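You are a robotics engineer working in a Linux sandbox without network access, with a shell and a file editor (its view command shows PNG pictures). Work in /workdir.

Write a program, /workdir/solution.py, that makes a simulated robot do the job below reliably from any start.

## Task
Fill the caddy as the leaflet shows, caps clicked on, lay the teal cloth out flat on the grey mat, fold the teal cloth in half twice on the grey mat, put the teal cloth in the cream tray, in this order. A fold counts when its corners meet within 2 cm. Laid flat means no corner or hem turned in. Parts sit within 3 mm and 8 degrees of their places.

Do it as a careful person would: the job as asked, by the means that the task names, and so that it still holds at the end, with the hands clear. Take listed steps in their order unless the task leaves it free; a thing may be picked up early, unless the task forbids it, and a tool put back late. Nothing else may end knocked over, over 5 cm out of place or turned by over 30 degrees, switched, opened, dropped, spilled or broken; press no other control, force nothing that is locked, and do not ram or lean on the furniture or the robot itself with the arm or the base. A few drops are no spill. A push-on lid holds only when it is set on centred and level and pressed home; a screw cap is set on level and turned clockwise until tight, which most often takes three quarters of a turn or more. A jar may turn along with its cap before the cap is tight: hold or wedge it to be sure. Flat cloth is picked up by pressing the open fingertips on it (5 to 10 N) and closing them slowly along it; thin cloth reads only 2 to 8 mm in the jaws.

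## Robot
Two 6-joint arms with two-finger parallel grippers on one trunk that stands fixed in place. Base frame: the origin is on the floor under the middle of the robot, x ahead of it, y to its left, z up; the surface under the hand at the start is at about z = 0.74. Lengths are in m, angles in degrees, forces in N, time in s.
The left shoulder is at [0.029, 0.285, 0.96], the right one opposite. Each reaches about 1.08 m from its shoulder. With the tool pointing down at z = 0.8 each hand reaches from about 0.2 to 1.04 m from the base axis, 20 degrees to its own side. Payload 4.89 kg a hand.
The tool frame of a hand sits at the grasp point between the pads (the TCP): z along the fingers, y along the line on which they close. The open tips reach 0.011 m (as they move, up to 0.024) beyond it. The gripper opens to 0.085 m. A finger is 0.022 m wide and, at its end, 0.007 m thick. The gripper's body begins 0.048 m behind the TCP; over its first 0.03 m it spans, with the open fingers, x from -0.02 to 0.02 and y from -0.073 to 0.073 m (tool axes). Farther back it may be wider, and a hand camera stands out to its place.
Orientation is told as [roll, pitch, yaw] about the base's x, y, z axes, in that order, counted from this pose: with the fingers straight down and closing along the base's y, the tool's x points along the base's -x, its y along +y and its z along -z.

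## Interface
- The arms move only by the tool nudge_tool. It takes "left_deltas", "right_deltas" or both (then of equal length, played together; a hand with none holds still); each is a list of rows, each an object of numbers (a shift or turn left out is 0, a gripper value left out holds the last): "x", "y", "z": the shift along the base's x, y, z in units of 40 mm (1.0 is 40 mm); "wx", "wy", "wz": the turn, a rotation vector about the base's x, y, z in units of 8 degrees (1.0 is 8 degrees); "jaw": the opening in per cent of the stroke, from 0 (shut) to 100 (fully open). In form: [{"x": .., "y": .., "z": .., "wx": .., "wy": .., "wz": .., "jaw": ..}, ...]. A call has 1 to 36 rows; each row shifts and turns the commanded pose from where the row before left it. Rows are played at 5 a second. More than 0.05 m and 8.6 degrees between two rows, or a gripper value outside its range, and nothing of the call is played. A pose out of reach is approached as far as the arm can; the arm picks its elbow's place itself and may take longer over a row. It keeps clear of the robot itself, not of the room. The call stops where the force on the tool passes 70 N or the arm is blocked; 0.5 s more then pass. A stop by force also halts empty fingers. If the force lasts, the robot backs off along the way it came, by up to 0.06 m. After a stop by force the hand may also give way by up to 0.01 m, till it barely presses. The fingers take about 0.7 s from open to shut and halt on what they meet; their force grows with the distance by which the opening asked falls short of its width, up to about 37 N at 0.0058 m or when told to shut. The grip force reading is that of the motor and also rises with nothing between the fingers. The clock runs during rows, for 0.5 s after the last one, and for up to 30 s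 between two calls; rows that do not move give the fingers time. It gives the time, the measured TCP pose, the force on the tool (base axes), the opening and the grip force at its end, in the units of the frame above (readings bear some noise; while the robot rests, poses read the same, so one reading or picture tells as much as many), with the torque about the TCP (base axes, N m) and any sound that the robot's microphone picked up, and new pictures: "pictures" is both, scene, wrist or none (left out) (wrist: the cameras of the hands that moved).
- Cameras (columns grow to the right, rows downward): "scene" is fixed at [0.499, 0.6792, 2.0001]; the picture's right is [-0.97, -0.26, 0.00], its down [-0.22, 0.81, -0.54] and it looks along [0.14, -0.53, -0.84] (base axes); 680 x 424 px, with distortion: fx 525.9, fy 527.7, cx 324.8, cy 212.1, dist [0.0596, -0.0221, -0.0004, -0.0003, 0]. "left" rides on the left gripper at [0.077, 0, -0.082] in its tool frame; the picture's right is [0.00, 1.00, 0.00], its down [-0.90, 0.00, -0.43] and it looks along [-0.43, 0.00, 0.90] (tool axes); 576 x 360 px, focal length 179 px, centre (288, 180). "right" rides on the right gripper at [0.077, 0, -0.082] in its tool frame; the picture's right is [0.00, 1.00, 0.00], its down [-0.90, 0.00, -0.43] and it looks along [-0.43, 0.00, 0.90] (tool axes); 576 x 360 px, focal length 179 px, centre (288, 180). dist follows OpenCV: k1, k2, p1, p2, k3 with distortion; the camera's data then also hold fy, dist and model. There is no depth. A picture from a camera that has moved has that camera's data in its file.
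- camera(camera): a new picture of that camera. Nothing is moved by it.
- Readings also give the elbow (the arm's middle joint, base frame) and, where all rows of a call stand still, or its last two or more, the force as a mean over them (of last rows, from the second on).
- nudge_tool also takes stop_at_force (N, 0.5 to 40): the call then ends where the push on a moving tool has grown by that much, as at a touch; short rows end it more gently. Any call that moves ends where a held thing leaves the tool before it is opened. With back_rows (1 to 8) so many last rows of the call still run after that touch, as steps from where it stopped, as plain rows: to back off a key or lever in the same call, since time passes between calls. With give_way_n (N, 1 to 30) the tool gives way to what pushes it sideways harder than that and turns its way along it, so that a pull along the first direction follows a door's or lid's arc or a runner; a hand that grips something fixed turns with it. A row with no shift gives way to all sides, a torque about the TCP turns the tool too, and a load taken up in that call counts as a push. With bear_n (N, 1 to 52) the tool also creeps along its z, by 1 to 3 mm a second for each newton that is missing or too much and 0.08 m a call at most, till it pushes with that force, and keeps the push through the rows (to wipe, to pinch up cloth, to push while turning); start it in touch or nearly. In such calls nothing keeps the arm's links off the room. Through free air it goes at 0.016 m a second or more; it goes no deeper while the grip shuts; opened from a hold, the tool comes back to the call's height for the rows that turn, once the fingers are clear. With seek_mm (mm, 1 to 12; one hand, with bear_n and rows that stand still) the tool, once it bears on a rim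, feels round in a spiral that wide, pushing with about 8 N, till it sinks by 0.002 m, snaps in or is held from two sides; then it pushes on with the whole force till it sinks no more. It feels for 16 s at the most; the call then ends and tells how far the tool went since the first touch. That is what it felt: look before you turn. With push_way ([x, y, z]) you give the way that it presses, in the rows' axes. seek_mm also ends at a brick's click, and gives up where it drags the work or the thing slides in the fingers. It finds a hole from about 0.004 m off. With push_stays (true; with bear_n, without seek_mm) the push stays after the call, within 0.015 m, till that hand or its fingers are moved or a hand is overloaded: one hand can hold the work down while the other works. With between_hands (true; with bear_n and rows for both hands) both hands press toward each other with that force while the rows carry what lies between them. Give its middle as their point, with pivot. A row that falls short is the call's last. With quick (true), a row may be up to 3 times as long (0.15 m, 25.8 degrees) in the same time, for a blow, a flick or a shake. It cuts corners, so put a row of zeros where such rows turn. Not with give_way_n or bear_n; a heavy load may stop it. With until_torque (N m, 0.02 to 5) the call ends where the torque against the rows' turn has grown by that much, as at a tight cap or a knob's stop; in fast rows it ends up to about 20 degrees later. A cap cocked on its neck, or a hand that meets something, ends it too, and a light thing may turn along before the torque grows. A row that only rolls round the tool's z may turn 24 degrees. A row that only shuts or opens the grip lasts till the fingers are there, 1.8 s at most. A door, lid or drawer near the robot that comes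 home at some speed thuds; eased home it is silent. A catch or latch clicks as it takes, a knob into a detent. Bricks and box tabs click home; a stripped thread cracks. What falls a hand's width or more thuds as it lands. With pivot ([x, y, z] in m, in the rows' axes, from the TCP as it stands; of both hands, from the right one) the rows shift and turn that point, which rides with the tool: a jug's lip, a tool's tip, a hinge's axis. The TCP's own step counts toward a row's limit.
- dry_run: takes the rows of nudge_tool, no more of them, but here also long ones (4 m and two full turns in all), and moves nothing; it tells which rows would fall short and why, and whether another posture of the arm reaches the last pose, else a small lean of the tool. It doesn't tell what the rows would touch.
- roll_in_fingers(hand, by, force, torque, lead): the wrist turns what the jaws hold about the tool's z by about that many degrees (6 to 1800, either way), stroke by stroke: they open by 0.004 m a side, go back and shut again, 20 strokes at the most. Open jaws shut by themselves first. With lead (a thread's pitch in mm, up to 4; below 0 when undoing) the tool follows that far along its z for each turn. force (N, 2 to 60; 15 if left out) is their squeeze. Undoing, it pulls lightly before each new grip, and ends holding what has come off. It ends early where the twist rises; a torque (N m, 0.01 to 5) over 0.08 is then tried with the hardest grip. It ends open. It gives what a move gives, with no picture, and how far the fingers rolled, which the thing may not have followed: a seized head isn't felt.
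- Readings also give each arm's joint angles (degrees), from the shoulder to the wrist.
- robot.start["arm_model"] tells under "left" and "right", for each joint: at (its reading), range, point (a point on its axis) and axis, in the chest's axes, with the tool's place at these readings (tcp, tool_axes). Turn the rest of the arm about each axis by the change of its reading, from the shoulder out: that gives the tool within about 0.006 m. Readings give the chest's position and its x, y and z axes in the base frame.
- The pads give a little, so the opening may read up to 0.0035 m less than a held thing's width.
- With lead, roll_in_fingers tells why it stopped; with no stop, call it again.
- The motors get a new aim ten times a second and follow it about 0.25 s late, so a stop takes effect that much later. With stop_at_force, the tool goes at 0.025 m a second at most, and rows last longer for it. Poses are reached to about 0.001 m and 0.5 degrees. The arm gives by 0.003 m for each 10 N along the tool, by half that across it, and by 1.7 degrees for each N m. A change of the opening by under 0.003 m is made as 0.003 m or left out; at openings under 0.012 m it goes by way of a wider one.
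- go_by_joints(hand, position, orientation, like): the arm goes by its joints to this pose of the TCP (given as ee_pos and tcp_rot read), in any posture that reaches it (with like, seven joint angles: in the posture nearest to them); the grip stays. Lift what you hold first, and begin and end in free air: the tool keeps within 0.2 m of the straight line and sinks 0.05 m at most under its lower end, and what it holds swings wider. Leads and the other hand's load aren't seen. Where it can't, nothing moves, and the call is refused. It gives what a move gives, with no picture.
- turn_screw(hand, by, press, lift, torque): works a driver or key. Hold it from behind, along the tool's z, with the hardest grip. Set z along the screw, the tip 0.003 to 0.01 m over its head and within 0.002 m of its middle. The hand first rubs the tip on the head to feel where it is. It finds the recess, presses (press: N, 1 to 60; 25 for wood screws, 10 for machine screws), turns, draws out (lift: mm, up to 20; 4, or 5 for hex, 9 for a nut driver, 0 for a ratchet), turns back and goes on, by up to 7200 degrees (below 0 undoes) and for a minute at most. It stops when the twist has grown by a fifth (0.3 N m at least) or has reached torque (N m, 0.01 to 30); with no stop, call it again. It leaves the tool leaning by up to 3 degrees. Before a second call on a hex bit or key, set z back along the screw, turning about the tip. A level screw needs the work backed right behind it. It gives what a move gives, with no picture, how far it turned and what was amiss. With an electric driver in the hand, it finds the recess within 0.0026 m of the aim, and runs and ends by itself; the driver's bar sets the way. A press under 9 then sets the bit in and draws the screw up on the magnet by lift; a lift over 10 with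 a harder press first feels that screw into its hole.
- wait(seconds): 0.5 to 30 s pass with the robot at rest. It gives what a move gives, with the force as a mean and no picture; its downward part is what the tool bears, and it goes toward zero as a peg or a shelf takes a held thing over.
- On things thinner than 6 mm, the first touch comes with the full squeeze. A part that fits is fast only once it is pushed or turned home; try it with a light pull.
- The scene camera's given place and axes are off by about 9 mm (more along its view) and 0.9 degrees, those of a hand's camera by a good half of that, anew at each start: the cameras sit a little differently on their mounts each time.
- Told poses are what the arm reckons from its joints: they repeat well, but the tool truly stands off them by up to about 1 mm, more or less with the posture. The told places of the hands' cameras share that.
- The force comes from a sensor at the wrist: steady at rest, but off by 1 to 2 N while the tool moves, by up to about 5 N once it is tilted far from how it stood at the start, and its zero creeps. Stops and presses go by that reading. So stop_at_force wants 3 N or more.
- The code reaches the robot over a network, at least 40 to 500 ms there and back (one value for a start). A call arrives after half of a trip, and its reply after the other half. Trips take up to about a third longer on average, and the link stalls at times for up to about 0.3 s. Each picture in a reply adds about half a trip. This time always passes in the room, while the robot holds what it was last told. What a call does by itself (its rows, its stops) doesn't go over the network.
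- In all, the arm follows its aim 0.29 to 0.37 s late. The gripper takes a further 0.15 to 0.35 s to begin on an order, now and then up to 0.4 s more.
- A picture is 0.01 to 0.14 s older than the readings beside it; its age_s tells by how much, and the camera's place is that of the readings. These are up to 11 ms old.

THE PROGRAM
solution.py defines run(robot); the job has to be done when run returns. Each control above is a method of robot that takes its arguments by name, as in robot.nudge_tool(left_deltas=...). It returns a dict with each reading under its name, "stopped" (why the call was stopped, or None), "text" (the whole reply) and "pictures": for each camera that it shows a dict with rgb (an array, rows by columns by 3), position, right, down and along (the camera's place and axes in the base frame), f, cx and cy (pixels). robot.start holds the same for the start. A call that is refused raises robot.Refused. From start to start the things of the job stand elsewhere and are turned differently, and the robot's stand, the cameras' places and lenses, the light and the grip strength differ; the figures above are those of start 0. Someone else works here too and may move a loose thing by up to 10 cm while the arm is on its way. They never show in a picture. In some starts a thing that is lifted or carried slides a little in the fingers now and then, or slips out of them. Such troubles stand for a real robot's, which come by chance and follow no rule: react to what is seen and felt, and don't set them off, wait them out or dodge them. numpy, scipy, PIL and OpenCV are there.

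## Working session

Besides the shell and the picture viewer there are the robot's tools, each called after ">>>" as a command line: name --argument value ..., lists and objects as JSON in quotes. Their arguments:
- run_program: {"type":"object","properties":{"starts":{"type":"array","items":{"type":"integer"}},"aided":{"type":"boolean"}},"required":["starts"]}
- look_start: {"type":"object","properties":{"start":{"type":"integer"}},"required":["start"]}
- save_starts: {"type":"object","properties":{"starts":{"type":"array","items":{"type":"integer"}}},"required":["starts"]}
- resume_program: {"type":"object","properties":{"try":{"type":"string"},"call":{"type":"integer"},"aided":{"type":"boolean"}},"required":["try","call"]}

Start 0 reads:
time: 0.0
left_ee_pos: [0.6438, 0.1491, 1.0334]
left_tcp_rot: [0.0, 0.0, 0.0]
left_contact_force: [0.0, 0.0, 0.0]
left_moment: [0.0, 0.0, 0.0]
left_finger_gap: 0.0853
left_grasp_force: 0.0
left_joint angles: [12.9, 20.2, 0.0, 82.1, 102.3, 90.0, 12.9]
left_elbow: [0.201, 0.3811, 1.359]
right_ee_pos: [0.6635, -0.3343, 0.9917]
right_tcp_rot: [0.0, 0.0, 0.0]
right_contact_force: [0.0, 0.0, 0.0]
right_moment: [0.0, 0.0, 0.0]
right_finger_gap: 0.0853
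right_grasp_force: 0.0
right_joint angles: [-4.7, 17.2, 0.0, 92.5, 109.6, 90.0, -4.7]
right_elbow: [0.1861, -0.423, 1.3659]
chest position: [-0.0001, -0.0, 0.9599]
chest axes: [[1.0, 0.0004, 0.0], [-0.0004, 1.0, 0.0], [0.0, 0.0, 1.0]]
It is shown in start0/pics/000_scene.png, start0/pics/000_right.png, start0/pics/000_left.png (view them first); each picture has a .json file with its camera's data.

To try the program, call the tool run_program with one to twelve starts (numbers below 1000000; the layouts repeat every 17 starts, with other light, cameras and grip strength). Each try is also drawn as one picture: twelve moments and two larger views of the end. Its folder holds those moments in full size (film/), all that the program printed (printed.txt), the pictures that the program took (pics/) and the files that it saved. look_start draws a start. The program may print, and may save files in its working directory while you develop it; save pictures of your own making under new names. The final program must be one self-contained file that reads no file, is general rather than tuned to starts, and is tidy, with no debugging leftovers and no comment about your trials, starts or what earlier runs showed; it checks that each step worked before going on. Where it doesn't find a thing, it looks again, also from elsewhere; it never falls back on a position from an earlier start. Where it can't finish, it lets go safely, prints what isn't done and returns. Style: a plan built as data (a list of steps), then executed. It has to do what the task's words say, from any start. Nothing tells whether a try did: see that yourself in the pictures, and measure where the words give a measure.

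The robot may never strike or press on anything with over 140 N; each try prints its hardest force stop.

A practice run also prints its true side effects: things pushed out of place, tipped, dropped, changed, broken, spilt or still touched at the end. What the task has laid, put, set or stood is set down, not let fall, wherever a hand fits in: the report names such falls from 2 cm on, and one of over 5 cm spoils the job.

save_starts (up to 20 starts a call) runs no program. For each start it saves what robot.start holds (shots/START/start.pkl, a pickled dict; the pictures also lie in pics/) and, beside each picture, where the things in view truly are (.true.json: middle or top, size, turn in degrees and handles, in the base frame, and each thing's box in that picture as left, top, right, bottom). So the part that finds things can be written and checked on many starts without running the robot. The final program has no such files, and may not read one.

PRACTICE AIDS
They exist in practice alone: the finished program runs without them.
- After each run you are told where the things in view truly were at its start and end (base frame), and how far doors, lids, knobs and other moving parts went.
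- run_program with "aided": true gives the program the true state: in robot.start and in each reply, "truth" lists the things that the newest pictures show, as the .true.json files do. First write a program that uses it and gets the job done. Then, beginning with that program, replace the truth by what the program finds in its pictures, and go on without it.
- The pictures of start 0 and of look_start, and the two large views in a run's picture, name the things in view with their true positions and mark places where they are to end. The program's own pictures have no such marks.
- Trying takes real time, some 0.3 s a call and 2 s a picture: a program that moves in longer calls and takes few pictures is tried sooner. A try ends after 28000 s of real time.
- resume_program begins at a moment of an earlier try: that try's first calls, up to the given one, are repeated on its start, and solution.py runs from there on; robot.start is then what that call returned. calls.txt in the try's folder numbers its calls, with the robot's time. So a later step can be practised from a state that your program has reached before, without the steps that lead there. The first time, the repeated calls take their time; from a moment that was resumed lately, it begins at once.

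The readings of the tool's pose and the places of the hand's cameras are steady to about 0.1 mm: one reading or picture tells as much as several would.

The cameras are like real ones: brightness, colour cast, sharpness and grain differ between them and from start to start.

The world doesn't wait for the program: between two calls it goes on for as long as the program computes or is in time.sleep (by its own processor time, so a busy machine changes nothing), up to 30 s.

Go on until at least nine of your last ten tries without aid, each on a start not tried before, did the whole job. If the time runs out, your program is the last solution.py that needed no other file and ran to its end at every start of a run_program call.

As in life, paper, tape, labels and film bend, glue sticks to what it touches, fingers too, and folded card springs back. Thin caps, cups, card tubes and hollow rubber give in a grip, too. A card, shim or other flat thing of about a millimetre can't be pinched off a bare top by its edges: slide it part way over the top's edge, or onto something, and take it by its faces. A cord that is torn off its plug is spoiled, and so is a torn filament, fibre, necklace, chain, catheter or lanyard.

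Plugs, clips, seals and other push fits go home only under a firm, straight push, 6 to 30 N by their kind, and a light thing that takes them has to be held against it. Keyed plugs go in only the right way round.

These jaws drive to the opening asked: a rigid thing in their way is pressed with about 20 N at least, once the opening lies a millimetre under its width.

```bash
cd /workdir; ls -laR . | head -50; cat start0/pics/*.json; nproc; free -g; python3 -c "import numpy, scipy, cv2, PIL; print(numpy.__version__, scipy.__version__, cv2.__version__, PIL.__version__)"; python3 --version
```

```text
.:
total 16
drwxr-xr-x  4 agent agent 4096 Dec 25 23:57 .
drwxr-xr-x 22 root  root  4096 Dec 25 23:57 ..
drwxr-xr-x  2 agent agent 4096 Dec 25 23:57 pics
drwxr-xr-x  3 agent agent 4096 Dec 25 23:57 start0

./pics:
total 8
drwxr-xr-x 2 agent agent 4096 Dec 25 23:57 .
drwxr-xr-x 4 agent agent 4096 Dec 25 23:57 ..

./start0:
total 12
drwxr-xr-x 3 agent agent 4096 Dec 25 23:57 .
drwxr-xr-x 4 agent agent 4096 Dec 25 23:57 ..
drwxr-xr-x 2 agent agent 4096 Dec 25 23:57 pics

./start0/pics:
total 1052
drwxr-xr-x 2 agent agent   4096 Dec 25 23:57 .
drwxr-xr-x 3 agent agent   4096 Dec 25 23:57 ..
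-rw-r--r-- 1 agent agent    197 Jan  1  1970 000_left.json
-rw-r--r-- 1 agent agent 315250 Jan  1  1970 000_left.png
-rw-r--r-- 1 agent agent    195 Jan  1  1970 000_right.json
-rw-r--r-- 1 agent agent 322758 Jan  1  1970 000_right.png
-rw-r--r-- 1 agent agent    278 Jan  1  1970 000_scene.json
-rw-r--r-- 1 agent agent 416502 Jan  1  1970 000_scene.png
{"position": [0.5659, 0.1496, 1.1147], "right": [-0.0019, 1.0, -0.0015], "down": [0.9027, 0.0023, 0.4303], "along": [0.4303, -0.0005, -0.9027], "f": 178.9, "cx": 288.0, "cy": 180.0, "age_s": 0.027}{"position": [0.5863, -0.3344, 1.0735], "right": [-0.0018, 1.0, -0.0013], "down": [0.903, 0.0022, 0.4296], "along": [0.4296, -0.0004, -0.903], "f": 178.9, "cx": 288.0, "cy": 180.0, "age_s": 0.04}{"position": [0.499, 0.6792, 2.0001], "right": [-0.9655, -0.2605, 0.0], "down": [-0.2185, 0.8098, -0.5445], "along": [0.1418, -0.5257, -0.8388], "f": 525.9, "cx": 324.8, "cy": 212.1, "fy": 527.7, "dist": [0.0596, -0.0221, -0.0004, -0.0003, 0], "model": "radial", "age_s": 0.026}2
               total        used        free      shared  buff/cache   available
Mem:               3           0           3           0           0           3
Swap:              0           0           0
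2.3.5 1.16.1 4.12.0 12.3.0
Python 3.13.15
```

View /workdir/start0/pics/000_scene.png

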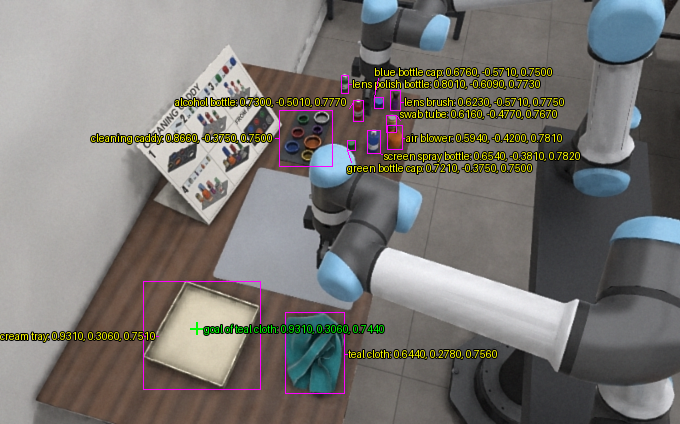

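View /workdir/start0/pics/000_right.png

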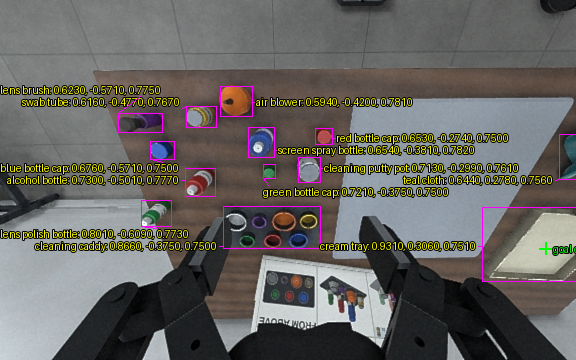

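View /workdir/start0/pics/000_left.png

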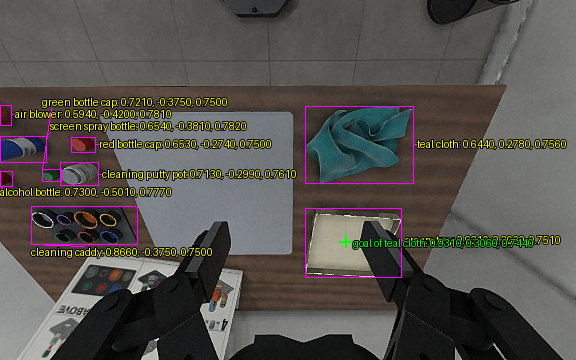

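>>> save_starts --starts '[0,1,2,3,4,5,6,7,8,9,10,11,12,13,14,15,16]'

```text
shots/0: start.pkl, pics/000_scene.true.json, pics/000_right.true.json, pics/000_left.true.json
shots/1: start.pkl, pics/000_scene.true.json, pics/000_right.true.json, pics/000_left.true.json
shots/2: start.pkl, pics/000_scene.true.json, pics/000_right.true.json, pics/000_left.true.json
shots/3: start.pkl, pics/000_scene.true.json, pics/000_right.true.json, pics/000_left.true.json
shots/4: start.pkl, pics/000_scene.true.json, pics/000_right.true.json, pics/000_left.true.json
shots/5: start.pkl, pics/000_scene.true.json, pics/000_right.true.json, pics/000_left.true.json
shots/6: start.pkl, pics/000_scene.true.json, pics/000_right.true.json, pics/000_left.true.json
shots/7: start.pkl, pics/000_scene.true.json, pics/000_right.true.json, pics/000_left.true.json
shots/8: start.pkl, pics/000_scene.true.json, pics/000_right.true.json, pics/000_left.true.json
shots/9: start.pkl, pics/000_scene.true.json, pics/000_right.true.json, pics/000_left.true.json
shots/10: start.pkl, pics/000_scene.true.json, pics/000_right.true.json, pics/000_left.true.json
shots/11: start.pkl, pics/000_scene.true.json, pics/000_right.true.json, pics/000_left.true.json
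shots/12: start.pkl, pics/000_scene.true.json, pics/000_right.true.json, pics/000_left.true.json
shots/13: start.pkl, pics/000_scene.true.json, pics/000_right.true.json, pics/000_left.true.json
shots/14: start.pkl, pics/000_scene.true.json, pics/000_right.true.json, pics/000_left.true.json
shots/15: start.pkl, pics/000_scene.true.json, pics/000_right.true.json, pics/000_left.true.json
shots/16: start.pkl, pics/000_scene.true.json, pics/000_right.true.json, pics/000_left.true.json
```

```bash
cd /workdir; ls shots/0 shots/0/pics; cat shots/0/pics/000_right.true.json; echo; python3 -c "
import pickle
d=pickle.load(open('shots/0/start.pkl','rb'))
for k,v in d.items():
    if k=='pictures':
        for c,p in v.items(): print(c,{kk:(vv if kk!='rgb' else vv.shape) for kk,vv in p.items()})
    else: print(k,v)
"
```

```text
shots/0:
pics
start.pkl

shots/0/pics:
000_left.json
000_left.png
000_left.true.json
000_right.json
000_right.png
000_right.true.json
000_scene.json
000_scene.png
000_scene.true.json
{"time_s": 0.0, "things": [{"name": "screen spray bottle", "centre": [0.654, -0.381, 0.782], "size": [0.034, 0.034, 0.083], "yaw": 124.0, "tilt": 0, "foot_top_z": [0.74, 0.823], "box": [248, 127, 274, 157]}, {"name": "alcohol bottle", "centre": [0.73, -0.501, 0.777], "size": [0.03, 0.03, 0.073], "yaw": -164.0, "tilt": 0, "foot_top_z": [0.74, 0.813], "box": [185, 168, 215, 196]}, {"name": "lens polish bottle", "centre": [0.801, -0.609, 0.773], "size": [0.026, 0.026, 0.065], "yaw": 133.0, "tilt": 0, "foot_top_z": [0.74, 0.805], "box": [141, 200, 171, 226]}, {"name": "swab tube", "centre": [0.616, -0.477, 0.767], "size": [0.028, 0.028, 0.054], "yaw": 176.0, "tilt": 0, "foot_top_z": [0.74, 0.794], "box": [186, 106, 216, 127]}, {"name": "air blower", "centre": [0.594, -0.42, 0.781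], "size": [0.042, 0.042, 0.082], "yaw": 178.0, "tilt": 0, "foot_top_z": [0.74, 0.822], "box": [220, 86, 252, 116]}, {"name": "lens brush", "centre": [0.623, -0.571, 0.775], "size": [0.022, 0.022, 0.069], "yaw": 166.0, "tilt": 0, "foot_top_z": [0.74, 0.809], "box": [118, 113, 162, 132]}, {"name": "cleaning putty pot", "centre": [0.713, -0.299, 0.761], "size": [0.038, 0.038, 0.042], "yaw": -2.0, "tilt": 0, "foot_top_z": [0.74, 0.782], "box": [298, 157, 320, 182]}, {"name": "blue bottle cap", "centre": [0.676, -0.571, 0.75], "size": [0.03, 0.03, 0.02], "yaw": -111.0, "tilt": 0, "foot_top_z": [0.74, 0.76], "box": [150, 141, 174, 159]}, {"name": "red bottle cap", "centre": [0.653, -0.274, 0.75], "size": [0.026, 0.026, 0.02], "yaw": -124.0, "tilt": 0, "foot_top_z": [0.74, 0.76], "box": [315, 128, 332, 144]}, {"name": "green bottle cap", "centre": [0.721, -0.375, 0.75], "size": [0.022, 0.022, 0.02], "yaw": 146.0, "tilt": 0, "foot_top_z": [0.74, 0.76], "box": [263, 164, 275, 178]}, {"name": "teal cloth", "centre": [0.644, 0.278, 0.756], "corners": [[0.587, 0.367, 0.769], [0.664, 0.18, 0.744], [0.742, 0.216, 0.747], [0.676, 0.373, 0.746]], "top_z": 0.791, "own_corners": [[0.587, 0.367, 0.769], [0.637, 0.315, 0.741], [0.737, 0.243, 0.741], [0.649, 0.371, 0.741]], "lies_open": 0.27, "box": [559, 134, 576, 179]}, {"name": "grey mat", "top": [0.783, -0.035, 0.742], "size": [0.38, 0.38], "yaw": -90.0}, {"name": "cream tray", "top": [0.931, 0.306, 0.744], "size": [0.2, 0.2], "yaw": -95.0}, {"name": "cleaning caddy", "centre": [0.866, -0.375, 0.75], "size": [0.216, 0.116, 0.02], "yaw": -90.0, "tilt": 0, "foot_top_z": [0.74, 0.76], "box": [223, 206, 320, 248]}, {"name": "cream tray", "centre": [0.931, 0.306, 0.751], "size": [0.21, 0.21, 0.022], "yaw": -95.0, "tilt": 0, "foot_top_z": [0.74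, 0.762], "box": [482, 207, 576, 281]}]}
stopped None
text time: 0.0
left_ee_pos: [0.6438, 0.1491, 1.0334]
left_tcp_rot: [0.0, 0.0, 0.0]
left_contact_force: [0.0, 0.0, 0.0]
left_moment: [0.0, 0.0, 0.0]
left_finger_gap: 0.0853
left_grasp_force: 0.0
left_joint angles: [12.9, 20.2, 0.0, 82.1, 102.3, 90.0, 12.9]
left_elbow: [0.201, 0.3811, 1.359]
right_ee_pos: [0.6635, -0.3343, 0.9917]
right_tcp_rot: [0.0, 0.0, 0.0]
right_contact_force: [0.0, 0.0, 0.0]
right_moment: [0.0, 0.0, 0.0]
right_finger_gap: 0.0853
right_grasp_force: 0.0
right_joint angles: [-4.7, 17.2, 0.0, 92.5, 109.6, 90.0, -4.7]
right_elbow: [0.1861, -0.423, 1.3659]
chest position: [-0.0001, -0.0, 0.9599]
chest axes: [[1.0, 0.0004, 0.0], [-0.0004, 1.0, 0.0], [0.0, 0.0, 1.0]]
time 0.0
left_ee_pos [0.6438, 0.1491, 1.0334]
left_tcp_rot [0.0, 0.0, 0.0]
left_contact_force [0.0, 0.0, 0.0]
left_moment [0.0, 0.0, 0.0]
left_finger_gap 0.0853
left_grasp_force 0.0
left_joint angles [12.9, 20.2, 0.0, 82.1, 102.3, 90.0, 12.9]
left_elbow [0.201, 0.3811, 1.359]
right_ee_pos [0.6635, -0.3343, 0.9917]
right_tcp_rot [0.0, 0.0, 0.0]
right_contact_force [0.0, 0.0, 0.0]
right_moment [0.0, 0.0, 0.0]
right_finger_gap 0.0853
right_grasp_force 0.0
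right_joint angles [-4.7, 17.2, 0.0, 92.5, 109.6, 90.0, -4.7]
right_elbow [0.1861, -0.423, 1.3659]
chest position [-0.0001, -0.0, 0.9599]
chest axes [[1.0, 0.0004, 0.0], [-0.0004, 1.0, 0.0], [0.0, 0.0, 1.0]]
scene {'position': array([0.499 , 0.6792, 2.0001]), 'right': array([-0.9655, -0.2605,  0.    ]), 'down': array([-0.2185,  0.8098, -0.5445]), 'along': array([ 0.1418, -0.5257, -0.8388]), 'f': 525.9, 'cx': 324.8, 'cy': 212.1, 'fy': 527.7, 'dist': array([ 0.0596, -0.0221, -0.0004, -0.0003,  0.    ]), 'model': 'radial', 'age_s': 0.026, 'rgb': (424, 680, 3)}
right {'position': array([ 0.5863, -0.3344,  1.0735]), 'right': array([-0.0018,  1.    , -0.0013]), 'down': array([0.903 , 0.0022, 0.4296]), 'along': array([ 4.296e-01, -4.000e-04, -9.030e-01]), 'f': 178.9, 'cx': 288.0, 'cy': 180.0, 'age_s': 0.04, 'rgb': (360, 576, 3)}
left {'position': array([0.5659, 0.1496, 1.1147]), 'right': array([-0.0019,  1.    , -0.0015]), 'down': array([0.9027, 0.0023, 0.4303]), 'along': array([ 4.303e-01, -5.000e-04, -9.027e-01]), 'f': 178.9, 'cx': 288.0, 'cy': 180.0, 'age_s': 0.027, 'rgb': (360, 576, 3)}
arm_model {'left': {'at': [12.87, 20.19, 0.0, 82.11, 102.31, 89.97, 12.88], 'range': [[-170.0, 170.0], [-95.0, 112.0], [0.0, 0.0], [2.0, 164.0], [-66.0, 273.0], [-170.0, 170.0], [-175.0, 175.0]], 'point': [[0.06, 0.42, 0.0], [0.0293, 0.2855, 0.0], [0.0293, 0.2855, 0.0], [0.2014, 0.3805, 0.3989], [0.5748, 0.2952, 0.3154], [0.5465, 0.1714, 0.3154], [0.644, 0.149, 0.2154]], 'axis': [[0.0, 0.0, -1.0], [0.2228, 0.9749, 0.0], [0.0, 0.0, 0.0], [0.2228, 0.9749, 0.0], [-0.2228, -0.9749, 0.0], [0.9749, -0.2228, 0.0001], [0.0, 0.0006, 1.0]], 'slides': [False, False, False, False, False, False, False], 'tcp': [0.644, 0.149, 0.0734], 'tool_axes': [[-1.0, -0.0002, 0.0], [-0.0002, 1.0, -0.0006], [0.0, -0.0006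, -1.0]]}, 'right': {'at': [-4.65, 17.17, 0.0, 92.52, 109.65, 90.01, -4.66], 'range': [[-170.0, 170.0], [-95.0, 112.0], [0.0, 0.0], [2.0, 164.0], [-66.0, 273.0], [-170.0, 170.0], [-175.0, 175.0]], 'point': [[0.06, -0.42, 0.0], [0.0712, -0.2825, 0.0], [0.0712, -0.2825, 0.0], [0.1857, -0.4232, 0.406], [0.5535, -0.4531, 0.274], [0.5638, -0.3266, 0.274], [0.6634, -0.3347, 0.1739]], 'axis': [[0.0, 0.0, 1.0], [0.0811, 0.9967, 0.0], [0.0, 0.0, 0.0], [0.0811, 0.9967, 0.0], [-0.0811, -0.9967, 0.0], [-0.9967, 0.0811, 0.0008], [-0.0008, -0.0001, -1.0]], 'slides': [False, False, False, False, False, False, False], 'tcp': [0.6633, -0.3347, 0.0318], 'tool_axes': [[-1.0, -0.0002, 0.0008], [-0.0002, 1.0, -0.0001], [-0.0008, -0.0001, -1.0]]}}
```

```bash
cd /workdir; mkdir -p v; python3 -c "
import cv2,numpy as np
for g in range(3):
    ims=[cv2.imread(f'shots/{i}/pics/000_scene.png') for i in range(g*6,min(17,g*6+6))]
    while len(ims)<6: ims.append(ims[0]*0)
    cv2.imwrite(f'v/sc{g}.png',np.vstack([np.hstack(ims[i*2:i*2+2]) for i in range(3)]))
im=cv2.imread('shots/0/pics/000_scene.png')
cv2.imwrite('v/a.png',cv2.resize(im[30:240,130:420],None,fx=5,fy=5,interpolation=cv2.INTER_CUBIC))
"
```

```text
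(no output)
```

View /workdir/v/sc0.png

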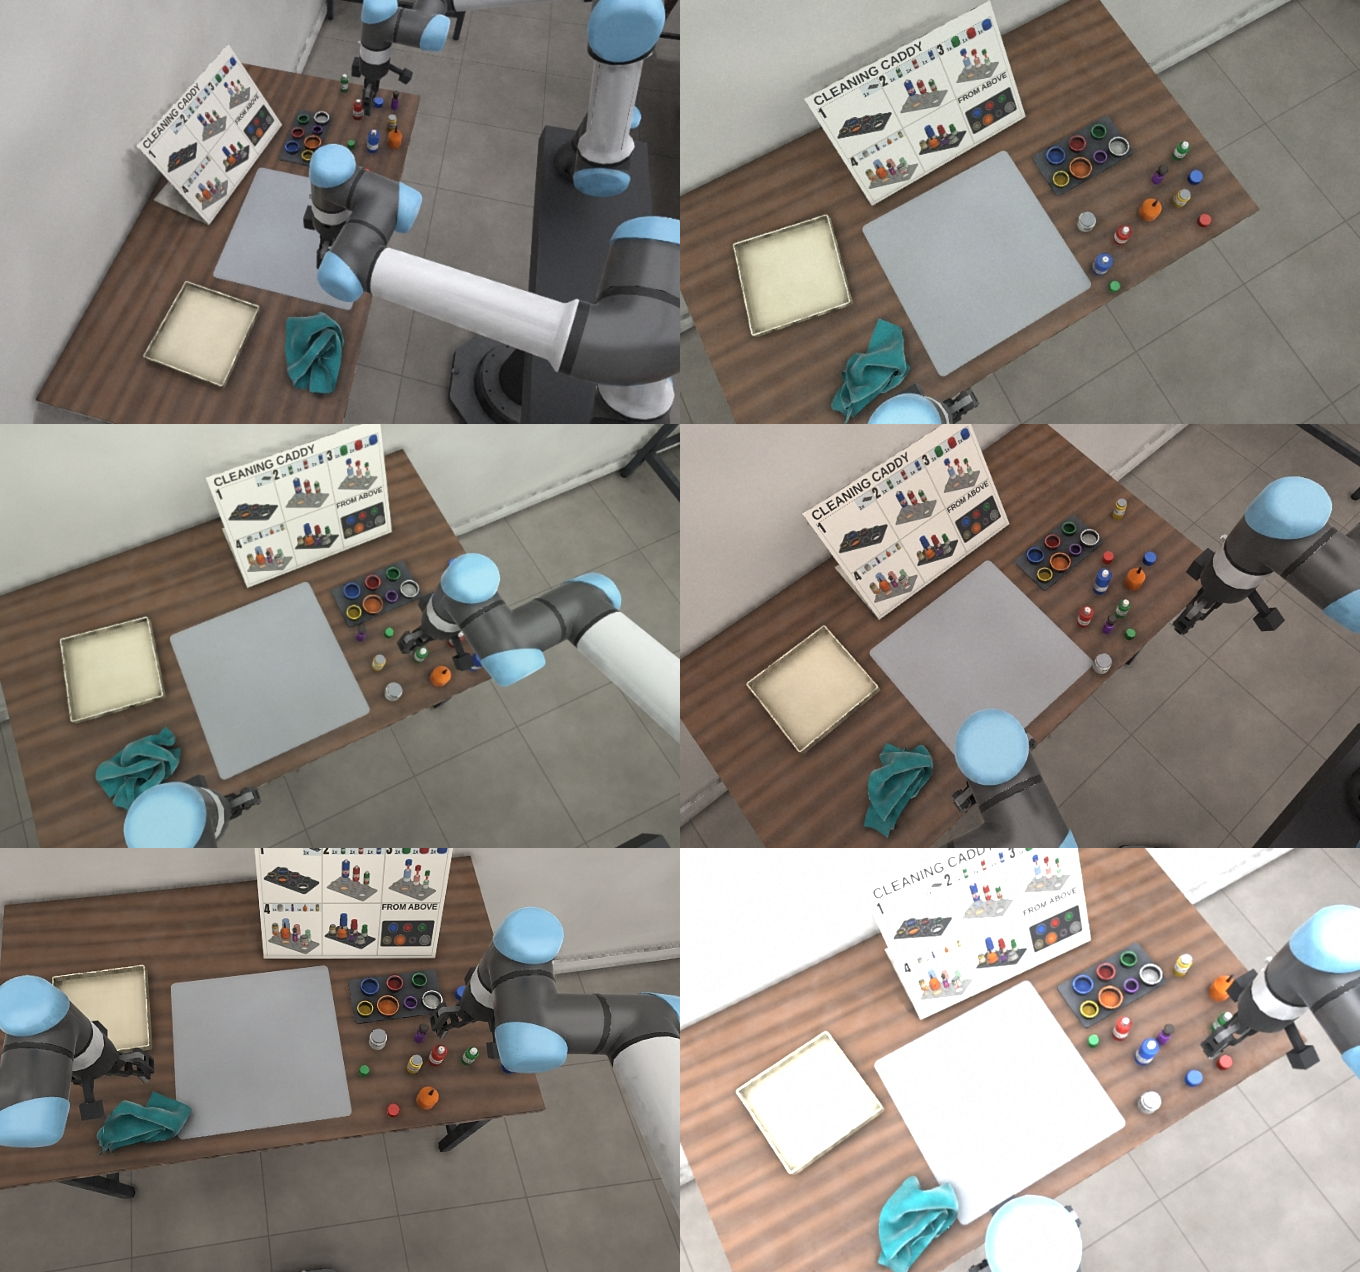

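View /workdir/v/a.png

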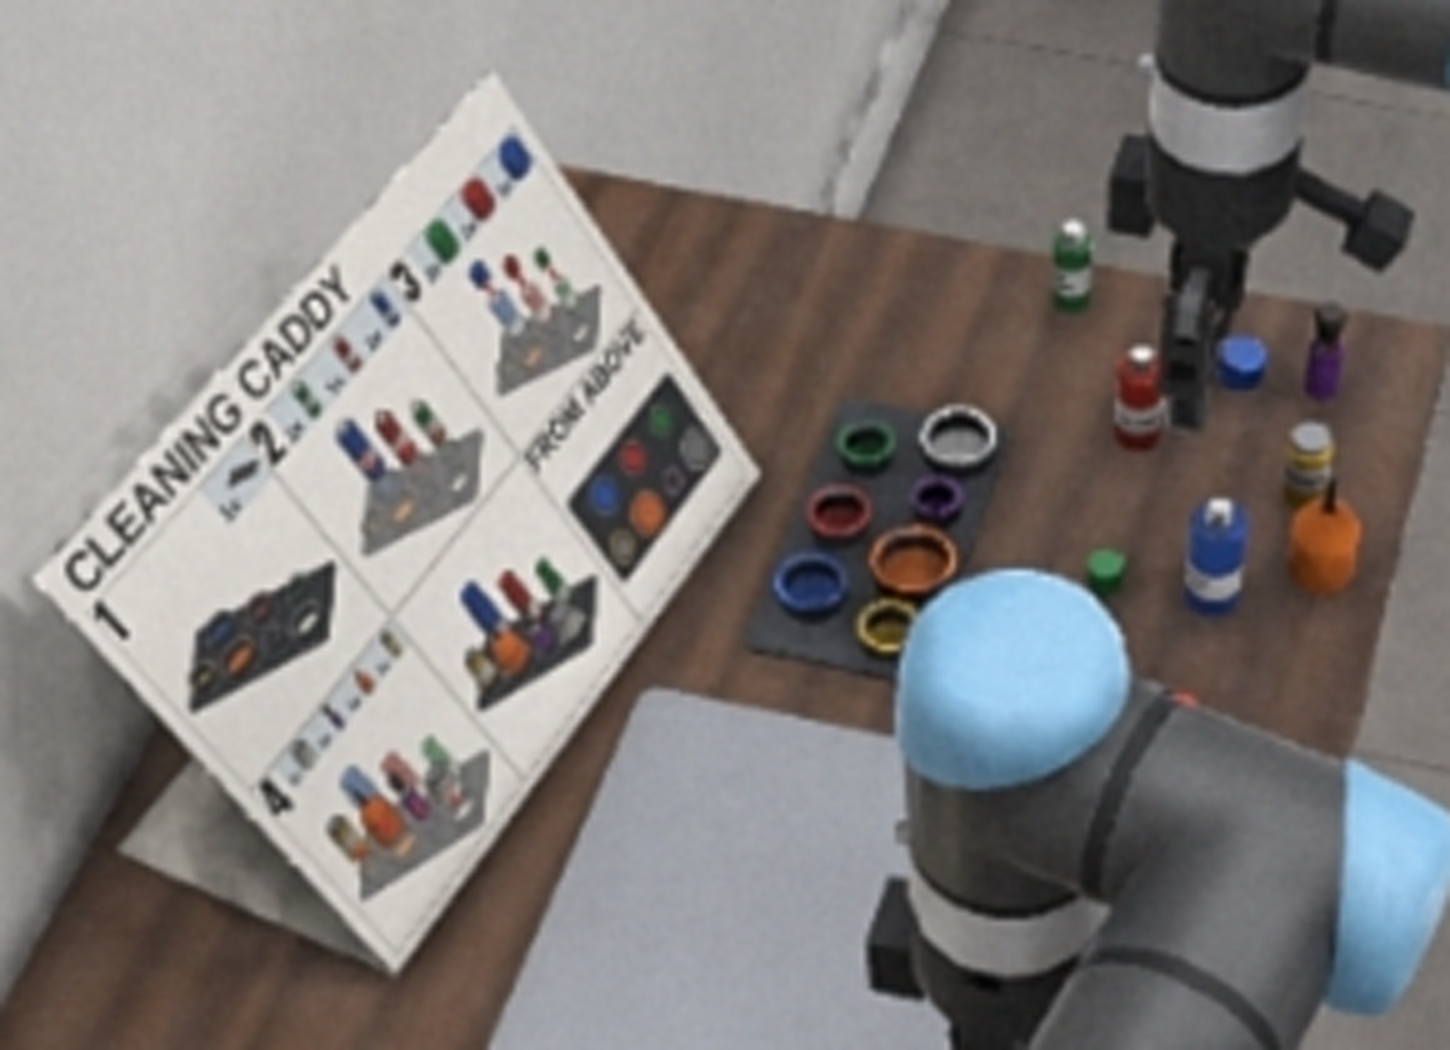

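View /workdir/v/sc1.png

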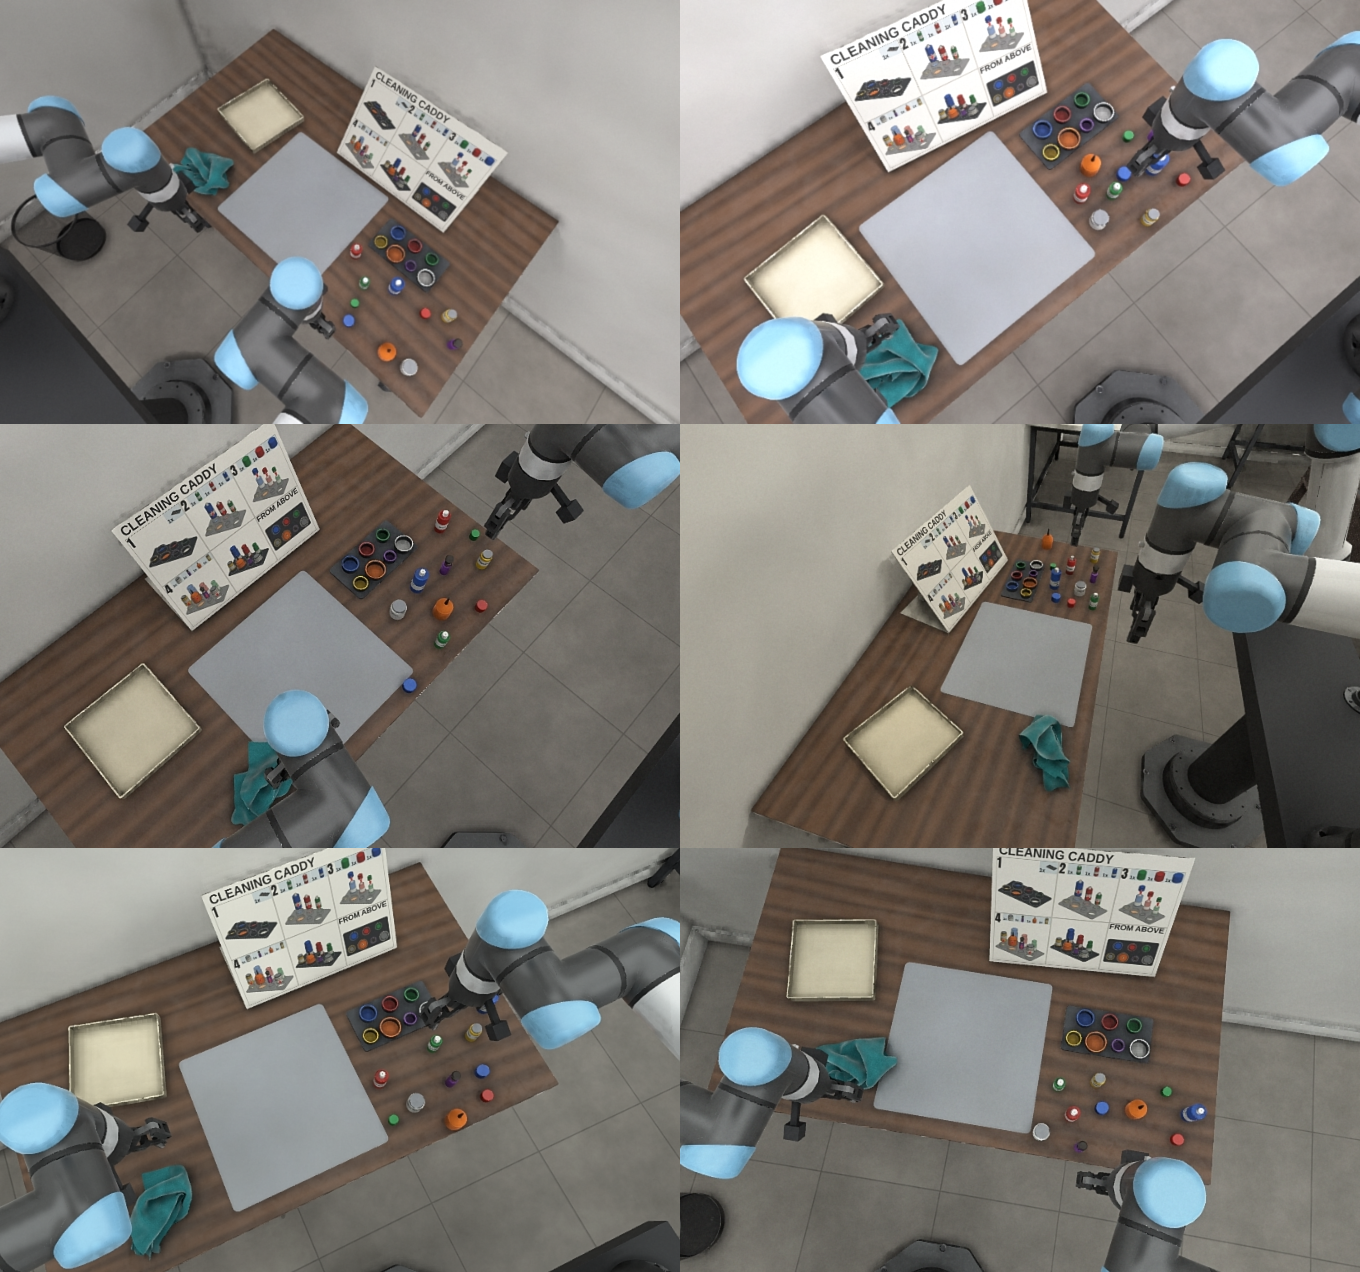

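View /workdir/v/sc2.png

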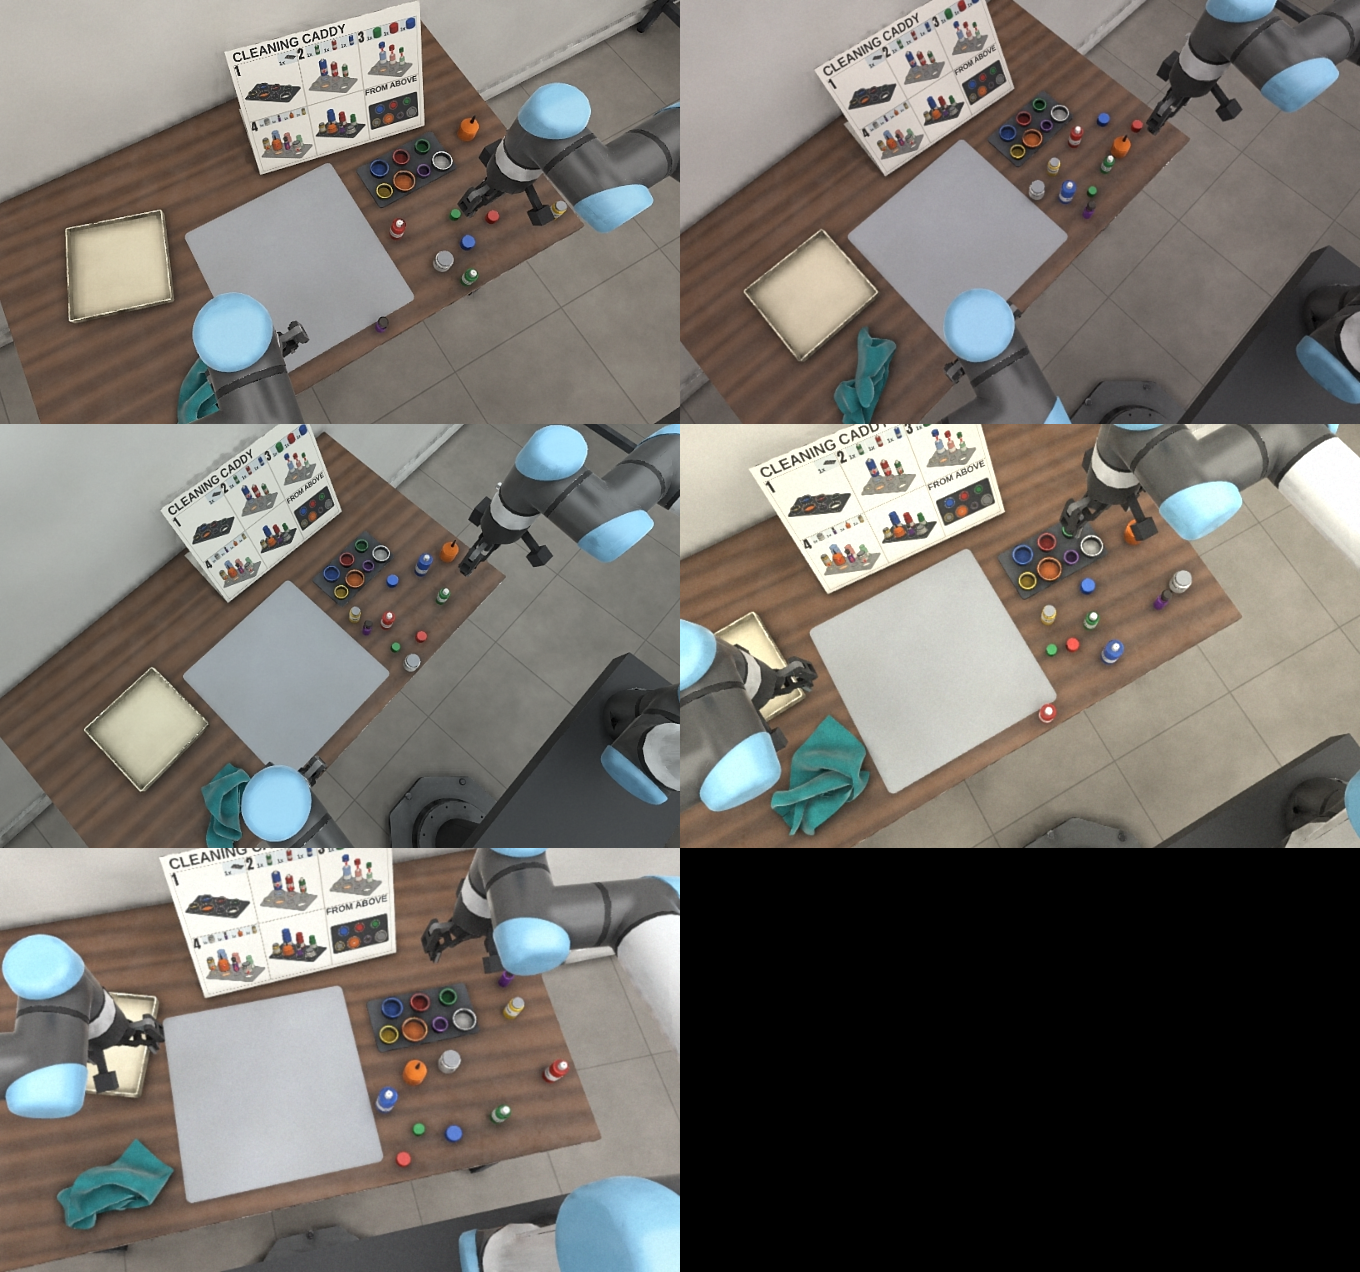

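```bash
cd /workdir; cat > truth.py <<'E'
import json,pickle,glob
def truth(s):
    out={}
    for c in ('scene','right','left'):
        for t in json.load(open(f'/workdir/shots/{s}/pics/000_{c}.true.json'))['things']:
            k=t['name']+('_top' if 'top' in t else '')
            out.setdefault(k,t)
    return out
def start(s): return pickle.load(open(f'/workdir/shots/{s}/start.pkl','rb'))
E
python3 -c "
from truth import *
import numpy as np
for s in range(17):
    t=truth(s);d=start(s)
    print(s,'L',d['left_ee_pos'],d['left_tcp_rot'],'R',d['right_ee_pos'],d['right_tcp_rot'],'f',d['pictures']['left']['f'],d['pictures']['right']['f'], 'dist' in d['pictures']['left'],d['chest position'])
    print('   caddy',t['cleaning caddy']['centre'],t['cleaning caddy']['yaw'],'mat',t['grey mat_top']['top'],t['grey mat_top']['yaw'],t['grey mat_top']['size'],'tray',t['cream tray']['centre'],t['cream tray']['yaw'],t['cream tray']['size'],'cloth',t['teal cloth']['centre'],t['teal cloth']['lies_open'],t['teal cloth']['top_z'])
    P=np.array([v['centre'][:2] for k,v in t.items() if 'centre' in v and k not in('teal cloth','cream tray','cleaning caddy')])
    D=np.linalg.norm(P[:,None]-P[None],axis=2)+np.eye(len(P))
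    print('   ',len(P),P.min(0),P.max(0),D.min().round(3), set(tuple(v['size']) for k,v in t.items() if 'bottle' in k and 'cap' not in k))
"
```

```text
0 L [0.6438, 0.1491, 1.0334] [0.0, 0.0, 0.0] R [0.6635, -0.3343, 0.9917] [0.0, 0.0, 0.0] f 178.9 178.9 False [-0.0001, -0.0, 0.9599]
   caddy [0.866, -0.375, 0.75] -90.0 mat [0.783, -0.035, 0.742] -90.0 [0.38, 0.38] tray [0.931, 0.306, 0.751] -95.0 [0.21, 0.21, 0.022] cloth [0.644, 0.278, 0.756] 0.27 0.791
    10 [ 0.594 -0.609] [ 0.801 -0.274] 0.053 {(0.03, 0.03, 0.073), (0.026, 0.026, 0.065), (0.034, 0.034, 0.083)}
1 L [0.6128, 0.1218, 1.0734] [0.0, 0.0, 0.0] R [0.3738, -0.678, 0.9964] [0.2, 0.0, 0.0] f 178.9 178.9 False [-0.0002, 0.0001, 0.9602]Traceback (most recent call last):
  File "<string>", line 7, in <module>
    print('   caddy',t['cleaning caddy']['centre'],t['cleaning caddy']['yaw'],'mat',t['grey mat_top']['top'],t['grey mat_top']['yaw'],t['grey mat_top']['size'],'tray',t['cream tray']['centre'],t['cream tray']['yaw'],t['cream tray']['size'],'cloth',t['teal cloth']['centre'],t['teal cloth']['lies_open'],t['teal cloth']['top_z'])
                     ~^^^^^^^^^^^^^^^^^^
KeyError: 'cleaning caddy'
```

```bash
cd /workdir; python3 -c "
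from truth import *
import numpy as np
for s in range(17):
    t=truth(s);d=start(s)
    g=lambda k,f: t.get(k,{}).get(f)
    print(s,'L',d['left_ee_pos'],'R',d['right_ee_pos'],d['right_tcp_rot'],'f',d['pictures']['left']['f'],d['pictures']['right']['f'], 'dist' in d['pictures']['left'],d['pictures']['scene']['position'],d['pictures']['scene']['f'])
    print('   caddy',g('cleaning caddy','centre'),g('cleaning caddy','yaw'),'mat',g('grey mat_top','top'),g('grey mat_top','yaw'),g('grey mat_top','size'),'tray',g('cream tray','centre'),g('cream tray','yaw'),'cloth',g('teal cloth','centre'),g('teal cloth','lies_open'),g('teal cloth','top_z'))
    P=np.array([v['centre'][:2] for k,v in t.items() if 'centre' in v and k not in('teal cloth','cream tray','cleaning caddy')])
    D=np.linalg.norm(P[:,None]-P[None],axis=2)+np.eye(len(P))
    print('   ',len(P),P.min(0),P.max(0),D.min().round(3), [k for k in t if k not in truth(0)])
print(truth(1).keys())
"
python3 -c "
import cv2,numpy as np
for c in ('right','left'):
  for g in range(2):
    ims=[cv2.imread(f'shots/{i}/pics/000_{c}.png') for i in range(g*9,min(17,g*9+9))]
    while len(ims)<9: ims.append(ims[0]*0)
    cv2.imwrite(f'v/{c}{g}.png',np.vstack([np.hstack(ims[i*3:i*3+3]) for i in range(3)]))
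"
```

```text
0 L [0.6438, 0.1491, 1.0334] R [0.6635, -0.3343, 0.9917] [0.0, 0.0, 0.0] f 178.9 178.9 False [0.499  0.6792 2.0001] 525.9
   caddy [0.866, -0.375, 0.75] -90.0 mat [0.783, -0.035, 0.742] -90.0 [0.38, 0.38] tray [0.931, 0.306, 0.751] -95.0 cloth [0.644, 0.278, 0.756] 0.27 0.791
    10 [ 0.594 -0.609] [ 0.801 -0.274] 0.053 []
1 L [0.6128, 0.1218, 1.0734] R [0.3738, -0.678, 0.9964] [0.2, 0.0, 0.0] f 178.9 178.9 False [0.5846 0.0215 1.9995] 577.1
   caddy None None mat [0.883, -0.085, 0.742] -90.0 [0.38, 0.38] tray None None cloth [0.767, 0.227, 0.765] 0.2 0.834
    10 [ 0.668 -0.617] [ 0.852 -0.309] 0.052 []
2 L [0.5562, 0.2276, 1.0791] R [0.6971, -0.2529, 0.9768] [0.0, 0.0, 0.0] f 178.9 178.9 False [0.5075 0.0783 1.8853] 481.6
   caddy [0.916, -0.275, 0.75] -90.0 mat [0.833, 0.065, 0.742] -90.0 [0.38, 0.38] tray None None cloth [0.736, 0.402, 0.758] 0.23 0.799
    10 [ 0.646 -0.496] [ 0.902 -0.183] 0.069 []
3 L [0.5831, 0.1322, 1.0311] R [0.5497, -0.3017, 1.0642] [0.0, 0.0, 0.0] f 178.9 178.9 False [0.5195 0.1746 1.8084] 481.1
   caddy None None mat [0.833, -0.035, 0.742] -90.0 [0.38, 0.38] tray None None cloth [0.73, 0.28, 0.765] 0.18 0.817
    10 [ 0.629 -0.569] [ 0.892 -0.23 ] 0.054 []
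4 L [0.6022, 0.2399, 0.9965] R [0.6056, -0.3724, 1.0134] [-0.1, -0.1, 0.1] f 178.9 178.9 False [ 0.27   -0.0555  1.843 ] 510.1
   caddy [0.816, -0.325, 0.75] -90.0 mat [0.733, 0.015, 0.742] -90.0 [0.38, 0.38] tray [0.863, 0.361, 0.751] -89.0 cloth [0.581, 0.279, 0.766] 0.18 0.835
    10 [ 0.539 -0.544] [ 0.798 -0.216] 0.053 []
5 L [0.5536, 0.0858, 1.0804] R [0.6492, -0.3611, 1.0231] [-0.2, 0.0, 0.0] f 178.9 178.9 False [0.5547 0.1092 1.837 ] 549.2
   caddy [0.916, -0.375, 0.75] -90.0 mat [0.833, -0.035, 0.742] -90.0 [0.38, 0.38] tray None None cloth [0.689, 0.223, 0.764] 0.19 0.808
    10 [ 0.647 -0.56 ] [ 0.867 -0.263] 0.057 []
6 L [0.5498, 0.1086, 1.0008] R [0.5717, -0.2503, 0.9907] [0.0, 0.0, 0.0] f 178.9 178.9 False [ 0.5003 -0.3623  1.83  ] 390.5
   caddy [0.916, -0.325, 0.75] -90.0 mat [0.833, 0.015, 0.742] -90.0 [0.38, 0.38] tray None None cloth [0.691, 0.324, 0.757] 0.27 0.792
    10 [ 0.654 -0.559] [ 0.841 -0.21 ] 0.05 []
7 L [0.645, 0.3311, 1.0382] R [0.6062, -0.2616, 0.9945] [0.0, 0.0, 0.0] f 178.9 178.9 False [0.5122 0.1465 1.8352] 499.6
   caddy [0.816, -0.275, 0.75] -90.0 mat [0.733, 0.065, 0.742] -90.0 [0.38, 0.38] tray [0.875, 0.391, 0.751] -86.0 cloth [0.618, 0.364, 0.759] 0.24 0.792
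    10 [ 0.533 -0.407] [ 0.707 -0.175] 0.054 []
8 L [0.6592, 0.1586, 0.9935] R [0.6933, -0.4056, 1.0663] [0.0, 0.0, 0.0] f 178.9 178.9 False [0.5517 0.2212 1.8549] 486.1
   caddy [0.916, -0.325, 0.75] -90.0 mat [0.833, 0.015, 0.742] -90.0 [0.38, 0.38] tray None None cloth [0.698, 0.256, 0.763] 0.21 0.819
    10 [ 0.628 -0.557] [ 0.856 -0.136] 0.082 []
9 L [0.5356, 0.1653, 1.0758] R [0.7033, -0.2475, 0.9844] [-0.3, 0.1, 0.1] f 178.9 178.9 False [0.6557 0.7187 1.6028] 353.3
   caddy [0.866, -0.275, 0.75] -90.0 mat [0.783, 0.065, 0.742] -90.0 [0.38, 0.38] tray None None cloth [0.647, 0.339, 0.765] 0.17 0.826
    11 [ 0.605 -0.5  ] [ 1.086 -0.177] 0.057 ['leaflet']
10 L [0.6683, 0.3244, 1.0679] R [0.6653, -0.2712, 1.0718] [0.0, 0.0, 0.0] f 178.9 178.9 False [0.4233 0.0923 1.8755] 496.8
   caddy [0.816, -0.275, 0.75] -90.0 mat [0.733, 0.065, 0.742] -90.0 [0.38, 0.38] tray None None cloth [0.611, 0.397, 0.763] 0.2 0.806
    10 [ 0.522 -0.486] [ 0.743 -0.151] 0.059 []
11 L [0.5834, 0.1633, 1.0133] R [0.5019, -0.3716, 1.0518] [0.0, 0.0, 0.0] f 178.9 178.9 False [ 0.4781 -0.1901  1.9204] 496.6
   caddy None None mat [0.783, -0.035, 0.742] -90.0 [0.38, 0.38] tray None None cloth [0.676, 0.227, 0.757] 0.26 0.791
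    10 [ 0.581 -0.586] [ 0.745 -0.249] 0.064 []
12 L [0.5907, 0.2084, 1.0555] R [0.6501, -0.268, 1.0053] [0.0, -0.1, 0.1] f 178.9 178.9 False [0.4641 0.1719 1.8497] 522.0
   caddy [0.866, -0.275, 0.75] -90.0 mat [0.783, 0.065, 0.742] -90.0 [0.38, 0.38] tray None None cloth [0.636, 0.337, 0.758] 0.21 0.802
    10 [ 0.574 -0.501] [ 0.876 -0.025] 0.062 []
13 L [0.5387, 0.1559, 1.0123] R [0.5909, -0.39, 1.0406] [-0.2, 0.0, 0.1] f 178.9 178.9 False [0.4797 0.1882 1.8242] 457.5
   caddy [0.866, -0.325, 0.75] -90.0 mat [0.783, 0.015, 0.742] -90.0 [0.38, 0.38] tray None None cloth [0.683, 0.37, 0.763] 0.16 0.819
    10 [ 0.601 -0.522] [ 0.757 -0.201] 0.058 []
14 L [0.5086, 0.2352, 1.0527] R [0.5575, -0.3301, 1.0784] [0.0, 0.0, 0.0] f 178.9 178.9 False [0.4731 0.1844 1.8586] 443.5
   caddy [0.816, -0.275, 0.75] -90.0 mat [0.733, 0.065, 0.742] -90.0 [0.38, 0.38] tray None None cloth [0.605, 0.377, 0.768] 0.18 0.839
    10 [ 0.524 -0.485] [ 0.714 -0.163] 0.049 []
15 L [0.6693, 0.2904, 1.0479] R [0.6755, -0.2758, 1.0735] [0.1, 0.0, -0.1] f 178.9 178.9 False [0.3936 0.0607 1.8912] 577.1
   caddy [0.766, -0.275, 0.75] -90.0 mat [0.683, 0.065, 0.742] -90.0 [0.38, 0.38] tray [0.846, 0.428, 0.751] -86.0 cloth [0.571, 0.354, 0.757] 0.28 0.793
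    10 [ 0.475 -0.472] [ 0.717 -0.084] 0.046 []
16 L [0.5146, 0.2227, 0.989] R [0.5653, -0.343, 1.0167] [0.0, 0.0, 0.0] f 178.9 178.9 False [ 0.1611 -0.0126  1.8521] 577.1
   caddy [0.566, -0.325, 0.75] -90.0 mat [0.483, 0.015, 0.742] -90.0 [0.38, 0.38] tray [0.646, 0.337, 0.751] -107.0 cloth [0.345, 0.333, 0.761] 0.2 0.823
    11 [ 0.287 -0.542] [ 0.808 -0.093] 0.066 ['leaflet']
dict_keys(['screen spray bottle', 'alcohol bottle', 'lens polish bottle', 'swab tube', 'air blower', 'lens brush', 'cleaning putty pot', 'blue bottle cap', 'red bottle cap', 'green bottle cap', 'teal cloth', 'grey mat_top', 'cream tray_top'])
```

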